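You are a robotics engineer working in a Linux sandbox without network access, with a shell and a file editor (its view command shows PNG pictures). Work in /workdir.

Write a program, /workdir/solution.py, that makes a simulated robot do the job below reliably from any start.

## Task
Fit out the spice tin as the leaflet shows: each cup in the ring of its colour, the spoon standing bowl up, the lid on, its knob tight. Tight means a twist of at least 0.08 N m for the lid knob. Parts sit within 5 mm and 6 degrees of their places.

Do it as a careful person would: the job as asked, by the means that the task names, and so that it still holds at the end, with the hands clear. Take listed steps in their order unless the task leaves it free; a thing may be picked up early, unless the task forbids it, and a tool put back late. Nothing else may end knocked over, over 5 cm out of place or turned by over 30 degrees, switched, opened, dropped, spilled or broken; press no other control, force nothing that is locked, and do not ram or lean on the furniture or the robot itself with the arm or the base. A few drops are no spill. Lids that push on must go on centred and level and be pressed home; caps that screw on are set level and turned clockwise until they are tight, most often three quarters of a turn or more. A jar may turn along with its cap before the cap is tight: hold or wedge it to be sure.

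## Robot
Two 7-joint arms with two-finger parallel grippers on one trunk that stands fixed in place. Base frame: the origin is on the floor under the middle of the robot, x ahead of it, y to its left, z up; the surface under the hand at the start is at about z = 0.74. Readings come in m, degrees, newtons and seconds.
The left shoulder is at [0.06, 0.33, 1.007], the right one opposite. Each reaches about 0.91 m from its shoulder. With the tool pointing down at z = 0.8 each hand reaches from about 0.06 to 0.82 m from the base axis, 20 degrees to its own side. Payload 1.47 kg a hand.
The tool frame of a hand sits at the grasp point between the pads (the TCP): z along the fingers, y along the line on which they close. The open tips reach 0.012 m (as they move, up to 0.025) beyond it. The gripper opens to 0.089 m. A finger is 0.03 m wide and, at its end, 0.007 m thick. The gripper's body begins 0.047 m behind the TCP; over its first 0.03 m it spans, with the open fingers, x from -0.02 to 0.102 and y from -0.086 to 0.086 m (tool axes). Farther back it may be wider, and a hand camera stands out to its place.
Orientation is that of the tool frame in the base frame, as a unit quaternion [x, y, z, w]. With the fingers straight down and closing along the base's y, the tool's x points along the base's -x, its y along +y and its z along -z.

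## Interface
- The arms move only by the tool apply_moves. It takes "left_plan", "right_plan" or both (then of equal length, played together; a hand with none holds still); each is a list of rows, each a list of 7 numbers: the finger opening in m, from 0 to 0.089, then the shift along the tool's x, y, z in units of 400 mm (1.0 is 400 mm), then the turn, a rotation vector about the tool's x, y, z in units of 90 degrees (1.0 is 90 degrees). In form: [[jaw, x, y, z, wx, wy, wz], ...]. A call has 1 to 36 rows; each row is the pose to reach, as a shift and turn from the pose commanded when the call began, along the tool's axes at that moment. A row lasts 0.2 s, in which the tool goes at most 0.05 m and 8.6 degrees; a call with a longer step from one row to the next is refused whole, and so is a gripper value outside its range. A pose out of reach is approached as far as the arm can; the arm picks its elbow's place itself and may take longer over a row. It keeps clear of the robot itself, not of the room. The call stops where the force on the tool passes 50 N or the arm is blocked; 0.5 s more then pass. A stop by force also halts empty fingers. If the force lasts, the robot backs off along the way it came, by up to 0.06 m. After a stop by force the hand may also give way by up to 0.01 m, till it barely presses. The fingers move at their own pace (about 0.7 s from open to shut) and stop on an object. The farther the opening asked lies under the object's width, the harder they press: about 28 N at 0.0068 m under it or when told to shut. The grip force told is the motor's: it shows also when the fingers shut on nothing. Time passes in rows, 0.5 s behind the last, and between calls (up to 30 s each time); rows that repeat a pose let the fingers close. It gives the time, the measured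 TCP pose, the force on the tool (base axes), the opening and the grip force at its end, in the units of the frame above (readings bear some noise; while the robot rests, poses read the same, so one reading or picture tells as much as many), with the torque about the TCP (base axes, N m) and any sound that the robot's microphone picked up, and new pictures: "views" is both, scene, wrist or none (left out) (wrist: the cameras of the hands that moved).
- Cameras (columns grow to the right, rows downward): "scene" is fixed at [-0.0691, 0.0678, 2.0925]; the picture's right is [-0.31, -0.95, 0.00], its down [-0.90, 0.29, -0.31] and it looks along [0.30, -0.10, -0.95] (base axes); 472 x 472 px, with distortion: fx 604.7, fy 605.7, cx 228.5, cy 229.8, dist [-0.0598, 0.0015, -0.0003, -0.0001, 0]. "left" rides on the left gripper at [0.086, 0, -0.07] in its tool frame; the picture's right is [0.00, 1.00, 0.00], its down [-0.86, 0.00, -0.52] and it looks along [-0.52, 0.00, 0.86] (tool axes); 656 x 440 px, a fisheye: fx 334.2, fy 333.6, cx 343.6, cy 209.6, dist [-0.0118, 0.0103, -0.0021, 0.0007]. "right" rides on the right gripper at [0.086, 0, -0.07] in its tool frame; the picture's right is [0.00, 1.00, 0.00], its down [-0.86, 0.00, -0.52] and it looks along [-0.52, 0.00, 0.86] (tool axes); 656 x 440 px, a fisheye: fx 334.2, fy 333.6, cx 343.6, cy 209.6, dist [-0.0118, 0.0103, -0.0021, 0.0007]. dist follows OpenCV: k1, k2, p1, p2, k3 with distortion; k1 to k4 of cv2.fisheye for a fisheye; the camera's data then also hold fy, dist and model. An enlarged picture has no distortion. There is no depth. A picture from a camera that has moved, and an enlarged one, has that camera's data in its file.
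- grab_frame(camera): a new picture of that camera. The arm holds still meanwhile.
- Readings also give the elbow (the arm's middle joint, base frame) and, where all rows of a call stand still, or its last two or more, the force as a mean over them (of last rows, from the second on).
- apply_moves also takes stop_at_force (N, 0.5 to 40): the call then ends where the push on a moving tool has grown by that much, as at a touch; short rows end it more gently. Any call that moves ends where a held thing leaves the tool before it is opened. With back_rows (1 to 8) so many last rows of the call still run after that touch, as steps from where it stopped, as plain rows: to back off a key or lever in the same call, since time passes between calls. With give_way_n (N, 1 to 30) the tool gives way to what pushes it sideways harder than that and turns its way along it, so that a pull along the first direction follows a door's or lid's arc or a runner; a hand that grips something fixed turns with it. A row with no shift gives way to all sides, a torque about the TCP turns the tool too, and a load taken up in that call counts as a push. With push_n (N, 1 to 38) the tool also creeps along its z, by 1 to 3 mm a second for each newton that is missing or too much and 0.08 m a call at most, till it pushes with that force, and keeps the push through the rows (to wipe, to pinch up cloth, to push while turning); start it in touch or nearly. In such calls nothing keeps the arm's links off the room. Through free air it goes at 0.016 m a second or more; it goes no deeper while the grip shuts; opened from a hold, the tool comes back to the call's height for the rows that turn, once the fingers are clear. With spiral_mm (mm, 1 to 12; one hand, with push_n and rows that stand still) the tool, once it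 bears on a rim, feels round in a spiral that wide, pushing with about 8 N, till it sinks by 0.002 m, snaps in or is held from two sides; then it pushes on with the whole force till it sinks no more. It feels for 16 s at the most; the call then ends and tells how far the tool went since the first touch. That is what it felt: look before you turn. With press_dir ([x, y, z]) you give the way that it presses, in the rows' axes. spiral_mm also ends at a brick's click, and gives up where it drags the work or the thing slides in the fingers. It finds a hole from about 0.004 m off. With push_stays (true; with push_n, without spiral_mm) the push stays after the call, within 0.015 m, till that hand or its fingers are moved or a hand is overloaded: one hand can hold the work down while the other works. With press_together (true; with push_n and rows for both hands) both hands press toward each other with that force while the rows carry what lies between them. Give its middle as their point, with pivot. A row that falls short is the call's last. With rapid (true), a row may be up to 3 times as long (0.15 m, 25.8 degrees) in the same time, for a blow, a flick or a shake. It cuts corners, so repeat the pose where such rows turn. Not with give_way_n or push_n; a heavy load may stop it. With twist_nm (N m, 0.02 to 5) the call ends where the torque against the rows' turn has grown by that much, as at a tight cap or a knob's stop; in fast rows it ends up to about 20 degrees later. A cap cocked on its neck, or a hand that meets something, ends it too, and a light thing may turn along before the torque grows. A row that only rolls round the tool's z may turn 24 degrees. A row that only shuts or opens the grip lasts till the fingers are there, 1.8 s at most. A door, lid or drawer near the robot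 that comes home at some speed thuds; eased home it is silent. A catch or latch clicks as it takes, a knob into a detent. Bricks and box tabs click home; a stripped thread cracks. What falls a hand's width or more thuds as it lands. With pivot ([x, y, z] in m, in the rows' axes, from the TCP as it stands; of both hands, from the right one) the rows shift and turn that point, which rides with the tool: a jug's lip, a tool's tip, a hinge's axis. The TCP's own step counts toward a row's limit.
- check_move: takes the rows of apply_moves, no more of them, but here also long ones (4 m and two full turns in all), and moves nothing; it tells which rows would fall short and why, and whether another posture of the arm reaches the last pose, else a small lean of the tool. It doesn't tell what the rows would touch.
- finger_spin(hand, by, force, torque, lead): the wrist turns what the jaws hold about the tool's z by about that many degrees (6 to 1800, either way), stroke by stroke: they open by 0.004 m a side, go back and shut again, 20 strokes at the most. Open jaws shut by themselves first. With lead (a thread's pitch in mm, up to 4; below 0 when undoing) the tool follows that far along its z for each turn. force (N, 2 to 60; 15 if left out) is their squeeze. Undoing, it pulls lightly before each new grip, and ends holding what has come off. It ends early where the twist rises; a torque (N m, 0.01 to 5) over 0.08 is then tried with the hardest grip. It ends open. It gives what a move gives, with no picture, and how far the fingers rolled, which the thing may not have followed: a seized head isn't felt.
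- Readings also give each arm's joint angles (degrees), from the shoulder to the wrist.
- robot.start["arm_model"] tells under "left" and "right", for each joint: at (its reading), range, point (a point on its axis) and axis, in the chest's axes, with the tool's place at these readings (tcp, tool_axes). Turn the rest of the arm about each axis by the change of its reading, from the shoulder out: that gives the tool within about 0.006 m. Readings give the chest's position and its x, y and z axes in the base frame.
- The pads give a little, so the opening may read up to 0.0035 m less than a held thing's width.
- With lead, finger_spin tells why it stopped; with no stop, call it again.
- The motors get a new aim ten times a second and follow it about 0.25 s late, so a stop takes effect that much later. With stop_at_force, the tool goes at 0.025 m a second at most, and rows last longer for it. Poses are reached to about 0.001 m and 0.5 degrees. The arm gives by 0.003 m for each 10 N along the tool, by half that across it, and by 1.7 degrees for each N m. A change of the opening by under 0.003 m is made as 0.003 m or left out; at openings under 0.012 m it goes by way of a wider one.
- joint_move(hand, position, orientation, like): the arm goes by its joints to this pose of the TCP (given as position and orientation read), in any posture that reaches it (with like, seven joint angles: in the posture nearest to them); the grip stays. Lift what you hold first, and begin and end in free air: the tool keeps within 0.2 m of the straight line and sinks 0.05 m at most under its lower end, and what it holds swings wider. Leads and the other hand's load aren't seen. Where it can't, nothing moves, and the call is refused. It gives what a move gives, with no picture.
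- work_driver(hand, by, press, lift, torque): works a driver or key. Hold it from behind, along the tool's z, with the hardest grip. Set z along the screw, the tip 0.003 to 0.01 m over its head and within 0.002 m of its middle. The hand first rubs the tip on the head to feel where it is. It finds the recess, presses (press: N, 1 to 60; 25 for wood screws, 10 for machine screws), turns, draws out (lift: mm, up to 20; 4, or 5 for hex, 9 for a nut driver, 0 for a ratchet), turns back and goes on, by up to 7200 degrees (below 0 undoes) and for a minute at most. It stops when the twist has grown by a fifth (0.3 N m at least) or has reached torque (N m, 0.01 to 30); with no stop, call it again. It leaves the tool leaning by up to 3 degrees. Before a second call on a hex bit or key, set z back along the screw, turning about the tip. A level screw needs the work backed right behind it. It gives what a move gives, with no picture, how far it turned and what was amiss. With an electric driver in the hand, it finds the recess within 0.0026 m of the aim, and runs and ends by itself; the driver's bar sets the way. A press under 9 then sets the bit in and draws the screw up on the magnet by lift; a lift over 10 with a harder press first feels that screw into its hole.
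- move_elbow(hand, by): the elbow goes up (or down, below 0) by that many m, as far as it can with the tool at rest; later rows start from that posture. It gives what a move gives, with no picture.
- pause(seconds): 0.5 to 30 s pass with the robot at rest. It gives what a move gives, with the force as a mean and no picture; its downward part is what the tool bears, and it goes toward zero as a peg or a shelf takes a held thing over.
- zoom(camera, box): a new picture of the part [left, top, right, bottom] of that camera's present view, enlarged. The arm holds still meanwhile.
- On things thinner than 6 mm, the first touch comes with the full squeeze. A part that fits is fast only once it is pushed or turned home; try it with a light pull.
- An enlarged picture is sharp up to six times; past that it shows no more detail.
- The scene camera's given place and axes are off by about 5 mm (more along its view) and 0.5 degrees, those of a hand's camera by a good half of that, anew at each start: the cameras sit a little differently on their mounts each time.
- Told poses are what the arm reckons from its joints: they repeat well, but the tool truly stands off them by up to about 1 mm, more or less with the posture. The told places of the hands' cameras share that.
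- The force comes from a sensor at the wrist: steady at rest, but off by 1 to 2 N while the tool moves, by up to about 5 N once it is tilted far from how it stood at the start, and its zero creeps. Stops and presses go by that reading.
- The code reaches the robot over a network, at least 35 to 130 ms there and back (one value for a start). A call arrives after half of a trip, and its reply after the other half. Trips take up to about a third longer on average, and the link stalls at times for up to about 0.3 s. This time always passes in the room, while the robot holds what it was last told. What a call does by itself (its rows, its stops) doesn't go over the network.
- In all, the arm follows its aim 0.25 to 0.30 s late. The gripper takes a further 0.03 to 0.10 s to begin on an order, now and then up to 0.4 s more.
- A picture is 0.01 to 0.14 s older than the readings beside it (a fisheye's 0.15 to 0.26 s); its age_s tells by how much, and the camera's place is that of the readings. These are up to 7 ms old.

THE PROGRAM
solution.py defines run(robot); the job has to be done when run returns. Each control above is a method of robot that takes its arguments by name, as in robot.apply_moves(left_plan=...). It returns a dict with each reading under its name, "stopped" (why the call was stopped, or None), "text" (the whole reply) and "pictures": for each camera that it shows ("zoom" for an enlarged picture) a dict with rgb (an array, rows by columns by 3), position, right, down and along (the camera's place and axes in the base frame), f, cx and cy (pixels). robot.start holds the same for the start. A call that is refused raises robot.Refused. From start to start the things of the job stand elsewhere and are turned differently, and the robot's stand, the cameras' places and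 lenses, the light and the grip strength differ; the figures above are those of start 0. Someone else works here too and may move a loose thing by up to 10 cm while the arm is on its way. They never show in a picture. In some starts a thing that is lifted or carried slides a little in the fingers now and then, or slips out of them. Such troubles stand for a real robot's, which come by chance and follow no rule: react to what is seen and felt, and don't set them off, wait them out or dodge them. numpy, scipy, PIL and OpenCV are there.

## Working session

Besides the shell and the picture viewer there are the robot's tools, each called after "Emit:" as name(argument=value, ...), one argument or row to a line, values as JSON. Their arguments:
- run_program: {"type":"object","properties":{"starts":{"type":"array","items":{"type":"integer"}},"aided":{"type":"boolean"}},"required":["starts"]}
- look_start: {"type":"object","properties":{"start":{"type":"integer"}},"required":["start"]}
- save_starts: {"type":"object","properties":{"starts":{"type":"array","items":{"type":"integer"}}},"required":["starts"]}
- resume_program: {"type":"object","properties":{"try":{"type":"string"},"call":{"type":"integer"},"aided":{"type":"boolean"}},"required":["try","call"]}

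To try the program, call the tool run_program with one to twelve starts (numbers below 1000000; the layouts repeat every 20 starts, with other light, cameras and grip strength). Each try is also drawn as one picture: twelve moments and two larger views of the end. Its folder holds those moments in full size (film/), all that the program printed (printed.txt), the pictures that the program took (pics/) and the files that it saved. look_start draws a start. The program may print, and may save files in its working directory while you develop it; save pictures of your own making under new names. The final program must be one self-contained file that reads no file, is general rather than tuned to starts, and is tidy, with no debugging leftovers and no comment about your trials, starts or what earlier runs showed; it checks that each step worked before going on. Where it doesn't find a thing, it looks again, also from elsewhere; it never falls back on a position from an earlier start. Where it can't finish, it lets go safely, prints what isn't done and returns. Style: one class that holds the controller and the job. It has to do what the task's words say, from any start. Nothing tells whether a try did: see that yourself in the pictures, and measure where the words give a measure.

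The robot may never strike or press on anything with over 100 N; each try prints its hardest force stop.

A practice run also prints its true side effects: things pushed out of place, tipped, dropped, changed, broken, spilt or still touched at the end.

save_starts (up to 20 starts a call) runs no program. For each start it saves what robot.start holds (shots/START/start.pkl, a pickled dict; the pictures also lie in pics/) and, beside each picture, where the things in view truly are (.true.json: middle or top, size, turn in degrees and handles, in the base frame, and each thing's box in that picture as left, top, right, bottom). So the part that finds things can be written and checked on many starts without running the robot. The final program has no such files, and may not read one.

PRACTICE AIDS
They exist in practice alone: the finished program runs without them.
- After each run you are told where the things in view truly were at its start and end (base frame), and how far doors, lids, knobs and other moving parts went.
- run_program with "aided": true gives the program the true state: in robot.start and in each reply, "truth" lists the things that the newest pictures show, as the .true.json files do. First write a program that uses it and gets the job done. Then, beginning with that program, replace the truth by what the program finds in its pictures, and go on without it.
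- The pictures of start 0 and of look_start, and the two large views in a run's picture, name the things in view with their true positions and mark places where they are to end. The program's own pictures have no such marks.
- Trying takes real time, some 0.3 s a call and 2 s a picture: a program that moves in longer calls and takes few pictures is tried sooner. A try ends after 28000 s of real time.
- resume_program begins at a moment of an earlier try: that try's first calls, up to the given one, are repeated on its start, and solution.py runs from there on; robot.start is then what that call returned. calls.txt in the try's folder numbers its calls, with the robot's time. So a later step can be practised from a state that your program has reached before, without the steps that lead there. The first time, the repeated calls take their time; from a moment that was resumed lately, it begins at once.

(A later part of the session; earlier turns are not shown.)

```bash
cd /workdir && ls && wc -l src/*.py
```

```text
__pycache__
base.py
cal1.py
cal2.py
close.pkl
colours.pkl
dev.py
devjob.py
dry.py
e1.py
e2.py
ed.py
exp.py
fal.py
fal2
fallen
final_v5.py
h.py
hook_drop.py
hook_drop2.py
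hook_stop.py
lines.npy
logger.py
mk.py
mont.py
mounts.pkl
p1.py
per
pics
prof.py
rs.sh
runs
seed.py
shots
slips.txt
solution.py
spoons.pkl
spoons2.pkl
src
src_v2
src_v3
src_v4
src_v5
src_v6
start0
t1.py
t10.py
t11.py
t12.py
t13.py
t14.py
t15.py
t16.py
t17.py
t18.py
t19.py
t2.py
t20.py
t21.py
t22.py
t23.py
t24.py
t25.py
t26.py
t27.py
t28.py
t29.py
t3.py
t30.py
t31.py
t32.py
t33.py
t34.py
t35.py
t36.py
t37.py
t38.py
t39.py
t4.py
t40.py
t41.py
t41.txt
t42.py
t43.py
t44.py
t44.txt
t45.py
t46.py
t47.py
t_cal.py
tab.py
tab2.py
tl.py
v.png
v_401.png
v_402.png
v_405.png
v_411.png
v_knob.png
v_spoon.png
vis.py
   88 src/a_head.py
  135 src/b_parts.py
  145 src/c_vision.py
  273 src/d_fit.py
  132 src/e_motion.py
  263 src/f_hands.py
  376 src/g_job.py
 1412 total
```

```bash
cd /workdir && cat src/a_head.py src/b_parts.py src/g_job.py
```

```text
"""Fit out the spice tin: frame, seven cups, spoon, lid and knob, in the leaflet's order."""
from functools import partial
from types import SimpleNamespace

import cv2
import numpy as np
from scipy.ndimage import gaussian_filter1d, maximum_filter
from scipy.optimize import least_squares, linear_sum_assignment
from scipy.spatial import Delaunay
from scipy.spatial.transform import Rotation

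UP = np.array([0.0, 0.0, 1.0])
LEVEL = np.eye(3)
TOOL_DOWN = np.diag([-1.0, 1.0, -1.0])

# The robot.
SIDE = {"left": 1, "right": -1}
OTHER = {"left": "right", "right": "left"}
SHOULDER = np.array([0.06, 0.33, 1.007])
PARKING = np.array([0.3, 0.52, 1.04])
EASY_POSTURE = [10.0, -44.0, -35.0, 134.0, -28.0, 87.0, -72.0]
SURVEY = np.array([[0.46, 0.3, 1.04], [0.46, 0.04, 1.04], [0.33, -0.06, 1.04], [0.33, 0.13, 1.04], [0.33, 0.3, 1.04]])
SURVEY_SHIFTS = np.array([[0.0, 0.0, 0.0], [0.04, 0.07, -0.04], [-0.04, -0.04, -0.06], [0.08, 0.03, -0.02]])
CAMERA_PLACE = np.array([0.086, 0.0, -0.0693])
CAMERA_AXES = np.array([[0.0, -0.856, -0.517], [1.0, 0.0, 0.0], [0.0, -0.517, 0.856]])
OPEN = 0.089
# Straight edges of a finger as the hand camera sees them, in mm from the middle of the pad's plane
# at the fingertip: from, to, outward direction, number of points.
FINGER_EDGES = [((-14.5, 0.15, -33.0), (-14.5, 0.15, -5.0), (0, -1, 0), 14),
                ((11.0, 0.0, -1.71), (-11.0, 0.0, -1.78), (0, 0, 1), 12),
                ((15.0, 3.0, -1.53), (15.0, 5.5, -1.48), (0, 0, 1), 5),
                ((16.0, 7.02, -4.0), (16.0, 7.06, -15.0), (0, 1, 0), 7),
                ((8.0, 13.84, -11.0), (8.0, 14.09, -33.0), (0, 1, 0), 12)]


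def turn(axis, degrees):
    return Rotation.from_rotvec(np.radians(degrees) * np.asarray(axis, float)).as_matrix()


def heading(degrees):
    return np.array([np.cos(np.radians(degrees)), np.sin(np.radians(degrees)), 0.0])


def bearing(vector):
    return np.degrees(np.arctan2(vector[1], vector[0]))


def wrap(degrees):
    return (degrees + 180.0) % 360.0 - 180.0


def apart(a, b):
    """Distance seen from above."""
    return np.linalg.norm(np.asarray(a)[..., :2] - np.asarray(b)[..., :2], axis=-1)


def unit(vectors):
    return vectors / (np.linalg.norm(vectors, axis=-1, keepdims=True) + 1e-12)


def lean_of(axis):
    """The shortest turn from upright to an axis, as a rotation vector."""
    return unit(np.cross(UP, axis)) * np.arccos(np.clip(axis[2], -1, 1))


def angle_between(a, b):
    return np.degrees(Rotation.from_matrix(a.T @ b).magnitude())


def tilt_of(rotation):
    return np.degrees(np.arccos(np.clip(rotation[2, 2], -1, 1)))


def tool_pose(yaw, lean=(0.0, 0.0, 0.0)):
    return Rotation.from_rotvec(lean).as_matrix() @ turn(UP, yaw) @ TOOL_DOWN


def yaw_and_lean(rotation):
    lean = lean_of(-rotation[:, 2])
    return bearing(Rotation.from_rotvec(-lean).apply(rotation[:, 1])) - 90.0, lean


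def tip_reach(gap):
    """How far the fingertips stand beyond the TCP at an opening."""
    return np.interp(gap, [0.0, 0.015, 0.03, 0.05, 0.065, 0.078, 0.089],
                     [0.0243, 0.025, 0.025, 0.0228, 0.020, 0.0163, 0.0123])


EDGE, BRIGHT_LINE, BRIGHTENING = range(3)
# Which way a circle of a part's outline faces: outward and upward.
TOP, WALL, BOTTOM = (0, 1), (1, 0), (0, -1)
# What a fit may change, of the shifts along x, y, z and the turns about them.
SLIDES, RISES, TIPS, LEANS, SPINS = [0, 1], [0, 1, 2], [0, 1, 2, 3, 4], [3, 4], [5]
# How many pixels from the outline a fit looks for edges, round by round.
NEAR, WIDE, ENLARGED = (4, 2.5, 1.5, 1.5), (6, 4, 2.5, 1.5, 1.5), (12, 8, 4, 2, 2)


def circle(radius, height, count, facing=TOP, centre=(0.0, 0.0), kind=EDGE):
    """Outline rows [point, tangent, facing, kind] of a circle round a part's axis."""
    angle = np.arange(count) * 2 * np.pi / count
    out = np.c_[np.cos(angle), np.sin(angle), np.zeros(count)]
    return np.c_[radius * out + [*centre, height], np.cross(UP, out), facing[0] * out + facing[1] * UP,
                 np.full(count, kind)]


def part(radius, height, sure, circles, mark=None, walls=(), shell=None, pivot=None):
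    """A part's bulk, the match that proves it seen, its circles, those by which it is sought (radii, height),
    its round walls (radius, bottom, top), a convex shell and the height about which a fit leans it."""
    return SimpleNamespace(radius=radius, height=height, sure=sure, rows=np.vstack(circles), mark=mark, walls=walls,
                           shell=shell, pivot=pivot or 0.8 * height)


def grip(tips, opening, width, squeeze, release, play):
    """How high over its foot a part is pinched; the finger openings to come, as read, as asked and to leave;
    and how early it may touch down in its place without standing on an edge."""
    return SimpleNamespace(tips=tips, opening=opening, width=width, squeeze=squeeze, release=release, play=play)


def thing_at(name, shape, position, rotation=LEVEL):
    return SimpleNamespace(name=name, part=shape, position=np.array(position, float), rotation=rotation)


def middle_of(thing):
    return thing.position + thing.part.height / 2 * thing.rotation[:, 2]


def lowest(thing):
    """The height of the lowest point of a thing's outline."""
    return thing.position[2] + (thing.part.rows[:, :3] @ thing.rotation[2]).min()


def overhang(thing):
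    """How far a leaning part's edge stands over or under its middle for the lean alone."""
    return thing.part.radius * np.hypot(*thing.rotation[:2, 2]) * (thing.name in ON_RIM)


def ranked(things):
    return sorted(things, key=lambda thing: -thing.score)


def best_of(things):
    return max(things, key=lambda thing: thing.score, default=None)


# The parts. The frame's own axes are those of the base when it lies as the leaflet draws it.
TABLE, BOARD = 0.74, 0.749
RINGS = {"yellow": np.zeros(3), "orange": 0.06 * heading(210), "white": 0.06 * heading(90),
         "red": 0.06 * heading(330), "brown": 0.06 * heading(270), "black": 0.06 * heading(150),
         "green": 0.06 * heading(30)}
SOCKET = 0.076 * heading(240)
TIN = part(0.0957, 0.062, 0.15, [circle(0.0951, 0.0615, 90, kind=BRIGHT_LINE), circle(0.0953, 0.061, 90)],
           ([0.0953], 0.061))
LID = part(0.099, 0.016, 0.4, [circle(0.079, 0.014, 72), circle(0.0975, 0.013, 72)], ([0.079, 0.0975], 0.0135))
FRAME = part(0.09, 0.016, 0.25, [circle(0.0086, 0.016, 16, centre=SOCKET[:2])]
             + [circle(radius, 0.016, 24, centre=ring[:2]) for ring in RINGS.values() for radius in (0.0268, 0.0304)],
             ([0.0268, 0.0304], 0.016))
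CUP = part(0.025, 0.044, 0.35, [circle(0.0242, 0.044, 48, kind=BRIGHT_LINE), circle(0.0248, 0.039, 24, WALL),
                                circle(0.0248, 0.018, 48, WALL), circle(0.0245, 0.001, 24, WALL),
                                circle(0.0242, 0.0, 36, BOTTOM)],
           ([0.0242], 0.043), [(0.0248, 0.019, 0.038)])
KNOB = part(0.016, 0.028, 0.25, [circle(0.0156, 0.026, 40), circle(0.0156, 0.016, 32, WALL),
                                 circle(0.01, 0.0, 24, WALL), circle(0.01, 0.0, 24, BOTTOM),
                                 circle(0.0156, 0.016, 32, BOTTOM)],
            ([0.0157], 0.025), [(0.0158, 0.016, 0.026)])
BOWL = np.array([[x, radius * c, 0.047 + radius * s] for c, s, _ in map(heading, range(0, 360, 15))
                 for x, radius in ((-0.002, 0.009), (0.001, 0.0063), (0.0022, 0.0038), (0.003, 0.0))])
SPOON = part(0.012, 0.056, 0.42, [circle(0.003, 0.038, 24)], walls=[(0.003, 0.017, 0.038)], shell=BOWL, pivot=0.007)
HOLDER = part(0.012, 0.014, 0.25, [circle(0.012, 0.014, 36), circle(0.0038, 0.014, 16),
                                   circle(0.012, 0.0, 24, WALL)],
              ([0.012, 0.004], 0.014), [(0.012, 0.001, 0.014)])
SOCKET_TOP = part(0.0086, 0.016, 0.3, [circle(0.0086, 0.016, 32), circle(0.005, 0.016, 24)])
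GRIPS = {"frame": grip(0.0035, 0.088, 0.076, 0.066, 0.085, 0.012),
         "spoon": grip(0.041, 0.025, 0.004, 0.0, 0.012, 0.003),
         "lid": grip(0.017, 0.025, 0.0056, 0.0, 0.025, 0.003),
         "knob": grip(0.01, 0.05, 0.032, 0.02, 0.05, 0.0025),
         **{colour: grip(0.03, 0.07, 0.0495, 0.04, 0.055, 0.01) for colour in RINGS}}
# The grips on a fallen cup: across it, and by its mouth and bottom.
ACROSS, BY_ENDS = grip(0.03, 0.056, 0.0495, 0.04, 0.06, 0.03), grip(0.022, 0.055, 0.044, 0.035, 0.055, 0.03)
# Where a part is tried beside the aim, along the tool's axes, when it doesn't go in.
NUDGES = 0.0025 * np.array([[0, 0, 0], [0, 0, 0], [1, 0, 0], [-1, 0, 0], [0, 1, 0], [0, -1, 0]])
# Heights over the board at which the parts' feet end.
IN_TIN, LID_SEAT, KNOB_START, KNOB_SEAT = 0.003, 0.05, 0.07, 0.066
# Heights over the board at which the feet of the frame and the lid cross the tin's rim when they rest on it.
ON_RIM = {"frame": 0.067, "lid": 0.054}
# How far over the floor of its hole the spoon is held at the end of the way down.
SPOON_DROP = 0.0085
# The knob's thread in m a turn, a stroke of the wrist and the least turn to tightness in degrees, tight in N m.
PITCH, STROKE, LEAST_TURN, TIGHT = 0.001, 210, 1000, 0.14
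ATTEMPTS = 8
# The tilt past which a part counts as fallen, the postures in which it is then sought, the shifts along its axes
# by which a rough find is varied, and the most that the tool leans to stand it up.
FALLEN = 28
UPSIDE_DOWN = turn([1, 0, 0], 180)
POSTURES = [LEVEL, UPSIDE_DOWN] + [turn(heading(direction), tilt) for tilt in (35, 65, 95, 130)
                                   for direction in range(0, 360, 30)]
AROUND = np.mgrid[-1:2, -1:2, -1:2].reshape(3, -1).T * [0.006, 0.006, 0.012]
MOST_LEAN = np.radians(65)
# Hues as log(red / green), log(green / blue) and log(brightest), in the order of RINGS.
RING_HUES = np.array([[0.27, 0.87, 5.2], [0.58, 0.49, 5.15], [0.04, 0.06, 5.3], [0.84, 0.25, 5.0],
                      [0.37, 0.27, 4.6], [0.15, 0.12, 4.2], [-0.08, 0.56, 4.8]])
BAND_HUES = np.array([[0.35, 1.75, 4.8], [0.77, 0.96, 4.65], [0.15, 0.13, 4.75], [1.06, 0.49, 4.5],
                      [0.47, 0.47, 4.15], [0.25, 0.27, 3.65], [-0.15, 0.78, 4.35]])
HUE_SPREAD = np.array([0.1, 0.15, 0.3])
# The places searched: on the table, and on a plane round a point of the tin's rim.
TABLE_GRID = np.mgrid[150:800, -650:600, :1].reshape(3, 650, 1250).transpose(1, 2, 0) / 1000
RIM_GRID = np.mgrid[-190:190:2, -140:140:2, :1].reshape(3, 190, 140).transpose(1, 2, 0) / 1000


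def grip_on(thing, rotation):
    """How the fingers take a thing with the tool at this rotation."""
    if thing.part is CUP and tilt_of(thing.rotation) > FALLEN:
        return BY_ENDS if abs(thing.rotation[:, 2] @ rotation[:, 1]) > 0.7 else ACROSS
    return GRIPS[thing.name]


def spoon_at(hole, lean):
    return thing_at("spoon", SPOON, hole + SPOON.pivot * (UP - lean[:, 2]), lean)


class Trouble(Exception):
    """A step has gone wrong and has to be begun anew."""



    # ------------------------------------------------------------------ taking stock

    def survey(self, due):
        """Looks over the whole table with both hands, each time from other places, and takes stock.
        If the part that is due doesn't stand there plainly, it is sought as fallen."""
        places = SURVEY + SURVEY_SHIFTS[self.surveys % len(SURVEY_SHIFTS)]
        self.surveys += 1
        for hand in SIDE:
            here = self.pose(hand)[0]
            if here[0] > 0.45:
                self.go(hand, [0.45, here[1], max(here[2], PARKING[2])], rest=0)
            self.park(hand)
        views = []
        for hand in SIDE:
            own = []
            for place in places * [1, SIDE[hand], 1]:
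                self.travel(hand, place, tool_pose(90 * SIDE[hand]), OPEN, 0.02)
                own.append(self.picture(hand))
            if hand not in self.calibrated and self.calibrate(own) > 0.6:
                self.calibrated.add(hand)
            views += own
        self.things = {name: thing for name, thing in self.things.items() if name in ("tin", "holder", *self.placed)}
        self.find_tin(views)
        self.find_loose_parts(views)
        standing = [thing.position[:2] for thing in self.things.values() if abs(thing.position[2] - BOARD) < 0.004]
        if self.board is None and len(standing) > 5:
            self.board = Delaunay(standing)
        shape = {"frame": FRAME, "lid": LID, "knob": KNOB, "spoon": None}.get(due, CUP)
        if shape and (due not in self.things or self.things[due].score < shape.sure + 0.2):
            views += self.look_round(self.things["tin"].position)
            (self.find_perched if due in ON_RIM else self.find_fallen)(due, shape, views)

    def look_round(self, place):
        """Three views of a place from three sides."""
        hand, views = "left" if place[1] > 0 else "right", []
        for yaw in self.easy_yaw(hand, place) + SIDE[hand] * np.array([-120, 0, 120]):
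            self.travel(hand, place + 0.19 * UP, tool_pose(yaw), OPEN, 0.02)
            views.append(self.picture(hand))
        return views

    def find_tin(self, views):
        """Finds the tin and its lid; what has been put into the tin goes with it."""
        before = self.things.get("tin")
        self.find(self.candidates("tin", TIN, views, 3, spare=self.things), views)
        tin = self.need("tin")
        lids = [] if "lid" in self.placed else self.candidates("lid", LID, views, 3)
        if "spoon" in self.placed:
            lids += self.candidates("lid", LID, views, 2, BOARD + LID_SEAT, self.things)
        self.find(lids, views, TIPS)
        lid = self.things.get("lid")
        if lid and lid.position[2] > BOARD + LID_SEAT / 2:
            self.things["tin"] = thing_at("tin", TIN, [*lid.position[:2], BOARD]) if self.lid_is_on() else before
        elif "frame" in self.placed:
            self.things["frame"].position = tin.position + IN_TIN * UP
            self.follow_frame(views)

    def find_loose_parts(self, views):
        if "frame" not in self.placed:
            self.find_frame(self.likeliest_on("frame", FRAME, views, TABLE_GRID, BOARD * UP), views)
        self.find_cups(views, [colour for colour in RINGS if colour not in self.placed])
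        knobs = self.candidates("knob", KNOB, views, 6) + self.candidates("knob", KNOB, views, 2, TABLE)
        if "lid" in self.placed:
            knobs += [thing_at("knob", KNOB, [*self.things["lid"].position[:2], BOARD + height])
                      for height in (KNOB_START, KNOB_SEAT)]
        self.find(knobs, views)
        holders = [self.things["holder"]] if "holder" in self.things else []
        self.find(holders + self.candidates("holder", HOLDER, views, 15), views)
        if "holder" in self.things and "spoon" not in self.placed:
            self.things["spoon"] = thing_at("spoon", SPOON, self.things["holder"].position)

    def need(self, *names):
        for name in names:
            if name not in self.things:
                raise Trouble(f"{name} is not found")
        return self.things[names[0]]

    def confirm(self, thing, view, free=SLIDES):
        """Fits a thing where it is believed to be."""
        return self.proven(self.fit(thing, [view], free))
< truncated lines 304-328 >
...          and tilt_of(thing.rotation) < (6 if thing.part is CUP else 2.5)

    def lid_is_on(self):
        """Whether the lid lies level at the height that it has when it is pressed home."""
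        lid = self.things["lid"]
        return self.sits(lid, [*lid.position[:2], BOARD + LID_SEAT])

    # ------------------------------------------------------------------ the job

    def put_frame(self):
        frame, tin = self.need("frame", "tin"), self.things["tin"]
        if not self.sits(frame, tin.position + IN_TIN * UP) or abs(bearing(frame.rotation[:, 0])) > 4:
            way = self.choose([self.option(hand, frame, frame.rotation @ tool_pose(yaw), yaw=yaw,
                                           cost=self.strain(hand, tin.position, tool_pose(yaw)))
                               for hand in SIDE for yaw in range(0, 360, 60)])
            self.take("frame", way)

            def aim(view):
                self.things["tin"] = self.confirm(self.things["tin"], view)
                return self.things["tin"].position + IN_TIN * UP

            foot = self.bring(tin.position, way.yaw, aim)
            self.release(way.hand, way.hold)
            self.reach(way.hand, [*foot[:2], BOARD + 0.13], slack=0.006, rest=2)
            frame = self.confirm(thing_at("frame", FRAME, foot), self.picture(way.hand), TIPS + SPINS)
            if not self.sits(frame, foot) or abs(bearing(frame.rotation[:, 0])) > 4:
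                raise Trouble("it doesn't lie flat in the tin")
        self.things["frame"] = thing_at("frame", FRAME, [*frame.position[:2], BOARD + IN_TIN],
                                        turn(UP, bearing(frame.rotation[:, 0])))

    def ways_to_cup(self, colour):
        """The grips on a cup, each with the yaw at which the fingers then fit between the ring's neighbours."""
        cup, ring = self.things[colour], self.in_frame(RINGS[colour])
        outward = ring - self.things["frame"].position
        ends = ([(bearing(outward), 0.006), (bearing(-outward), -0.006)] if RINGS[colour].any()
                else [(yaw, 0.0) for yaw in range(0, 360, 30)])
        for hand in SIDE:
            cost, yaw, aside = min((self.strain(hand, ring, tool_pose(yaw)), yaw, aside) for yaw, aside in ends)
            relay = cost > 8
            cost = min(cost, 8) + 0.3 * self.parked(hand)
            for turned, rotation, askew in self.grips_on_round(cup):
                yield self.option(hand, cup, rotation, cost + askew + abs(wrap(turned - yaw)) / 400,
                                  0.0 if askew else aside, yaw=yaw, relay=relay or askew > 0)

    def right_cup(self, cup):
        """Tips a cup that leans in a ring back upright, with the shut fingertips in its mouth."""
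        lean = heading(bearing(cup.rotation[:, 2]))
        start, end = cup.position + CUP.height * cup.rotation[:, 2] + 0.01 * lean, middle_of(cup) - 0.012 * lean
        start[2] = end[2] = BOARD + IN_TIN + CUP.height + 0.004 + tip_reach(0.0)
        way = self.choose(SimpleNamespace(hand=hand, position=start, rotation=rotation,
                                          cost=self.strain(hand, start, rotation))
                          for hand in SIDE for rotation in (tool_pose(bearing(lean) + side) for side in (0, 180)))
        self.travel(way.hand, [*start[:2], self.cruise(way.hand)], way.rotation, 0.0)
        for place in (start, end):
            self.go(way.hand, place, step=0.004, stop_at_force=6)
        self.rise(way.hand, self.cruise(way.hand))

    def put_cup(self, colour):
        """Puts a cup into its ring; one that is gripped askew or by the far arm is first stood on a bare place."""
        cup = self.need(colour)
        if self.sits(cup, self.in_frame(RINGS[colour])):
            return
        if self.in_tin(cup.position) and 15 < tilt_of(cup.rotation) < 75 and self.righted.count(colour) < 3:
            self.righted.append(colour)
            self.right_cup(cup)
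            raise Trouble("it leant in a ring and has been tipped back")
        for _ in range(4):
            way = self.choose(self.ways_to_cup(colour))
            hand = way.hand
            self.take(colour, way)
            if not way.relay and tilt_of(self.held.origin.rotation) > 3:
                self.reach(hand, self.pose(hand)[0], slack=0.01)
                self.look_in_hand(self.picture(hand))
            if not way.relay and tilt_of(-self.held.rotation) < 6:
                break
            self.set_down(self.free_spot(colour))
        else:
            raise Trouble("it doesn't sit straight in the fingers")
        ring = self.bring(self.in_frame(RINGS[colour]), way.yaw, partial(self.aim_in_frame, RINGS[colour]))
        self.release(hand, way.hold)
        self.reach(hand, [*self.pose(hand)[0][:2], BOARD + 0.13], jaw=GRIPS[colour].opening, slack=0.006, rest=2)
        self.things[colour] = self.confirm(thing_at(colour, CUP, ring), self.picture(hand))
        if not self.sits(self.things[colour], ring):
            raise Trouble("it doesn't stand in its ring")

    def look_down(self, hand, hole, yaw):
        """An enlarged view of a hole and what stands in it, from almost straight above."""
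        rotation = tool_pose(yaw)
        self.travel(hand, [*(hole - 0.06 * rotation[:, 0])[:2], BOARD + 0.12], rotation, OPEN, 0.004)
        return self.picture(hand, hole + 0.025 * UP, 0.035)

    def spoon_in(self, hole, view):
        """The spoon as it stands or leans in a hole, or None."""
        leans = [LEVEL] + [turn(heading(direction), tilt) for tilt in (3, 6, 9)
                           for direction in range(0, 360, 180 // tilt)]
        rough = ranked(self.fit(spoon_at(hole, lean), [view], LEANS, (8, 5, 3)) for lean in leans)
        found = best_of(self.fit(spoon, [view], SLIDES + LEANS + SPINS, (4, 2, 1.5)) for spoon in rough[:4])
        return found if found.score > SPOON.sure else None

    def take_spoon(self, way, hole, spoon):
        """Pinches the bowl by its faces, which sets it straight across them; a lean along them is allowed for."""
        lean = -np.degrees(np.arcsin(spoon.rotation[1, 2]))
        spoon = self.things["spoon"] = spoon_at(hole, turn([1, 0, 0], lean if abs(lean) > 3.5 else 0.0))
        self.take("spoon", self.option(way.hand, spoon, way.rotation, aside=way.aside), blind=True)

    def put_spoon(self):
        """Moves the spoon from its holder into the frame's socket, or sets it in anew if it leans there."""
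        holder, socket = self.need("holder"), self.in_frame(SOCKET)
        inward = self.things["frame"].position - socket
        way = self.choose([self.option(hand, self.things["spoon"], tool_pose(yaw),
                                       self.strain(hand, socket, tool_pose(yaw)),
                                       -0.008 * np.sign(tool_pose(yaw)[:, 0] @ inward), yaw=yaw)
                           for hand in SIDE for yaw in (-90, 90)])
        hand = way.hand
        view = self.look_down(hand, socket, way.yaw)
        frame = self.follow_frame([self.picture(hand)])
        found = self.fit(thing_at("socket", SOCKET_TOP, self.in_frame(SOCKET)), [view], SLIDES, ENLARGED)
        place = (found.position - frame.position) @ frame.rotation if found.score > SOCKET_TOP.sure else SOCKET
        in_socket = self.spoon_in(self.in_frame(place), view)
        view = self.look_down(hand, holder.position, way.yaw)
        holder = self.things["holder"] = self.fit(holder, [view], SLIDES, ENLARGED)
        in_holder = self.spoon_in(holder.position, view)
        if in_holder:
            self.take_spoon(way, holder.position, in_holder)
        elif not in_socket:
            raise Trouble("spoon is not found")
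        elif tilt_of(in_socket.rotation) > 4.5:
            self.take_spoon(way, self.in_frame(place) + 0.005 * UP, in_socket)
        if self.held:
            socket = self.bring(socket, way.yaw, partial(self.aim_in_frame, place))
            self.release(hand, way.hold)
            in_socket = self.spoon_in(socket, self.look_down(hand, socket, way.yaw))
            if not in_socket or tilt_of(in_socket.rotation) > 4.5:
                raise Trouble("it doesn't stand upright in its socket")
        self.things["spoon"] = in_socket

    def ways_round(self, thing, goal):
        """The grips on a round thing that is to go to a place, each with the best yaw there."""
        lean = lean_of(thing.rotation[:, 2]) * (tilt_of(thing.rotation) > 3)
        for hand in SIDE:
            cost, yaw = min((self.strain(hand, goal, tool_pose(yaw)), yaw) for yaw in range(0, 360, 15))
            for turned in range(0, 360, 15):
                yield self.option(hand, thing, tool_pose(turned, lean), cost + abs(wrap(turned - yaw)) / 400, yaw=yaw)

    def put_lid(self):
        """Puts the lid on, carrying it by its stud, and presses it home."""
        lid, tin = self.need("lid"), self.things["tin"]
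        if self.lid_is_on():
            return
        way = self.choose(self.ways_round(lid, tin.position))
        hand, rotation = way.hand, tool_pose(way.yaw)
        if apart(lid.position, tin.position) > TIN.radius:
            self.travel(hand, tin.position + 0.02 * rotation[:, 0] + 0.14 * UP, rotation, OPEN, 0.01)
            view = self.picture(hand)
            tin = self.things["tin"] = self.confirm(tin, view)
            self.follow_frame([view])
        frame = self.things["frame"]
        place = (tin.position + LID_SEAT * UP - frame.position) @ frame.rotation
        self.take("lid", way)
        seat = self.bring(tin.position, way.yaw, partial(self.aim_in_frame, place))
        self.roll(hand, 0, 6, push_n=15)
        self.release(hand, way.hold)
        self.reach(hand, seat + 0.02 * rotation[:, 0] + 0.11 * UP, jaw=OPEN, slack=0.01, rest=2)
        self.things["lid"] = self.confirm(thing_at("lid", LID, seat), self.picture(hand), TIPS)
        if not self.lid_is_on():
            raise Trouble("it doesn't sit home on the tin")

    def put_knob(self):
        """Sets the knob on the lid's stud, unless it is there already, and screws it tight."""
        knob = self.need("knob")
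        self.things["lid"] = thing_at("lid", LID, [*self.things["lid"].position[:2], BOARD + LID_SEAT])
        stud = self.things["lid"].position + (KNOB_START - LID_SEAT) * UP
        if tilt_of(knob.rotation) > 10 or 0 < apart(knob.position, stud) - LID.radius < 0.022:
            self.take("knob", self.choose(self.option(hand, knob, rotation, askew + 100 * abs(aside), aside)
                                          for _, rotation, askew in self.grips_on_round(knob)
                                          for hand in SIDE for aside in (0.0, -0.007)))
            self.set_down(self.free_spot("knob"))
            knob = self.things["knob"]
        way = self.choose(self.ways_round(knob, stud))
        hand, yaw = way.hand, self.easy_yaw(way.hand, stud) + STROKE / 2

        def aim(view):
            self.things["lid"] = self.confirm(self.things["lid"], view)
            return np.r_[self.things["lid"].position[:2], stud[2]]

        if apart(knob.position, stud) < 0.005:
            self.travel(hand, [*stud[:2], BOARD + 0.15], tool_pose(yaw), GRIPS["knob"].opening)
            stud = np.r_[aim(self.picture(hand))[:2], BOARD + KNOB_SEAT + 0.002]
            self.go(hand, self.grip_place(thing_at("knob", KNOB, stud), tool_pose(yaw)), step=0.005, stop_at_force=4)
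            self.pinch(hand, GRIPS["knob"])
        else:
            self.take("knob", way)
            stud, self.screwed = self.bring(stud, yaw, aim), 0.0
        self.held = None
        self.screw_on(hand, yaw)
        self.release(hand, way.hold)
        self.reach(hand, [*stud[:2], BOARD + 0.15], jaw=OPEN, slack=0.01, rest=2)
        seat = np.r_[stud[:2], BOARD + KNOB_SEAT]
        self.things["knob"] = self.confirm(thing_at("knob", KNOB, seat), self.picture(hand), RISES)

    def screw_on(self, hand, yaw):
        """Turns the knob down its stud, pushing so that the lid can't turn along, then tightens it."""
        start = self.pose(hand)[0] + self.screwed / 360 * PITCH * UP

        def rolled():
            return (yaw - yaw_and_lean(self.pose(hand)[1])[0] + 30) % 360 - 30

        for _ in range(14):
            self.roll(hand, 0, 3, push_n=10)
            free = self.roll(hand, STROKE, STROKE // 10, push_n=10, twist_nm=0.06)
            self.screwed += rolled()
            self.fingers(hand, 0.045)
            self.roll(hand, -rolled(), int(abs(rolled()) / 20) + 1)
            self.reach(hand, start - self.screwed / 360 * PITCH * UP, tool_pose(yaw))
            rest = self.state[hand + "_moment"][2]
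            self.pinch(hand, GRIPS["knob"])
            if not free and self.screwed > LEAST_TURN and self.tighten(hand, rest):
                return
        raise Trouble("it doesn't get tight")

    def tighten(self, hand, rest):
        """Turns on in small steps till the wrist's twist, less its reading at rest, shows the knob tight."""
        self.roll(hand, 0, 4, push_n=14)
        for _ in range(20):
            self.roll(hand, 3, 2, 2, push_n=14)
            twist = self.state[hand + "_moment"][2] - rest
            if twist > TIGHT:
                break
        return twist > 0.8 * TIGHT

    def attempt(self, name, step):
        """Does a step; when it goes wrong, frees the hands, takes stock and begins it anew."""
        for count in range(ATTEMPTS):
            try:
                if count or not self.surveys:
                    self.let_go()
                    self.survey(name)
                step()
                return True
            except (Trouble, self.robot.Refused) as trouble:
                print(f"Step '{name}': {trouble}.")
        return False

    def put_down_here(self):
        if self.holding():
            hand = self.held.hand
            self.go(hand, [*self.pose(hand)[0][:2], TABLE], step=0.005, stop_at_force=5)
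            self.release(hand, self.held.hold)

    def withdraw(self):
        """Lets go of whatever is held and takes both hands clear of the table."""
        for step in (self.let_go, self.put_down_here, partial(self.park, "left"), partial(self.park, "right")):
            try:
                step()
            except (Trouble, self.robot.Refused) as trouble:
                print(f"While withdrawing: {trouble}.")

    def run(self):
        steps = {"frame": self.put_frame, **{colour: partial(self.put_cup, colour) for colour in RINGS},
                 "spoon": self.put_spoon, "lid": self.put_lid, "knob": self.put_knob}
        for name, step in steps.items():
            if name not in self.placed:
                if not self.attempt(name, step):
                    break
                self.placed.append(name)
        self.withdraw()
        missing = [name for name in steps if name not in self.placed]
        print("Not done: " + ", ".join(missing) if missing else "The spice tin is fitted out.")


def run(robot):
    SpiceTinJob(robot).run()
```

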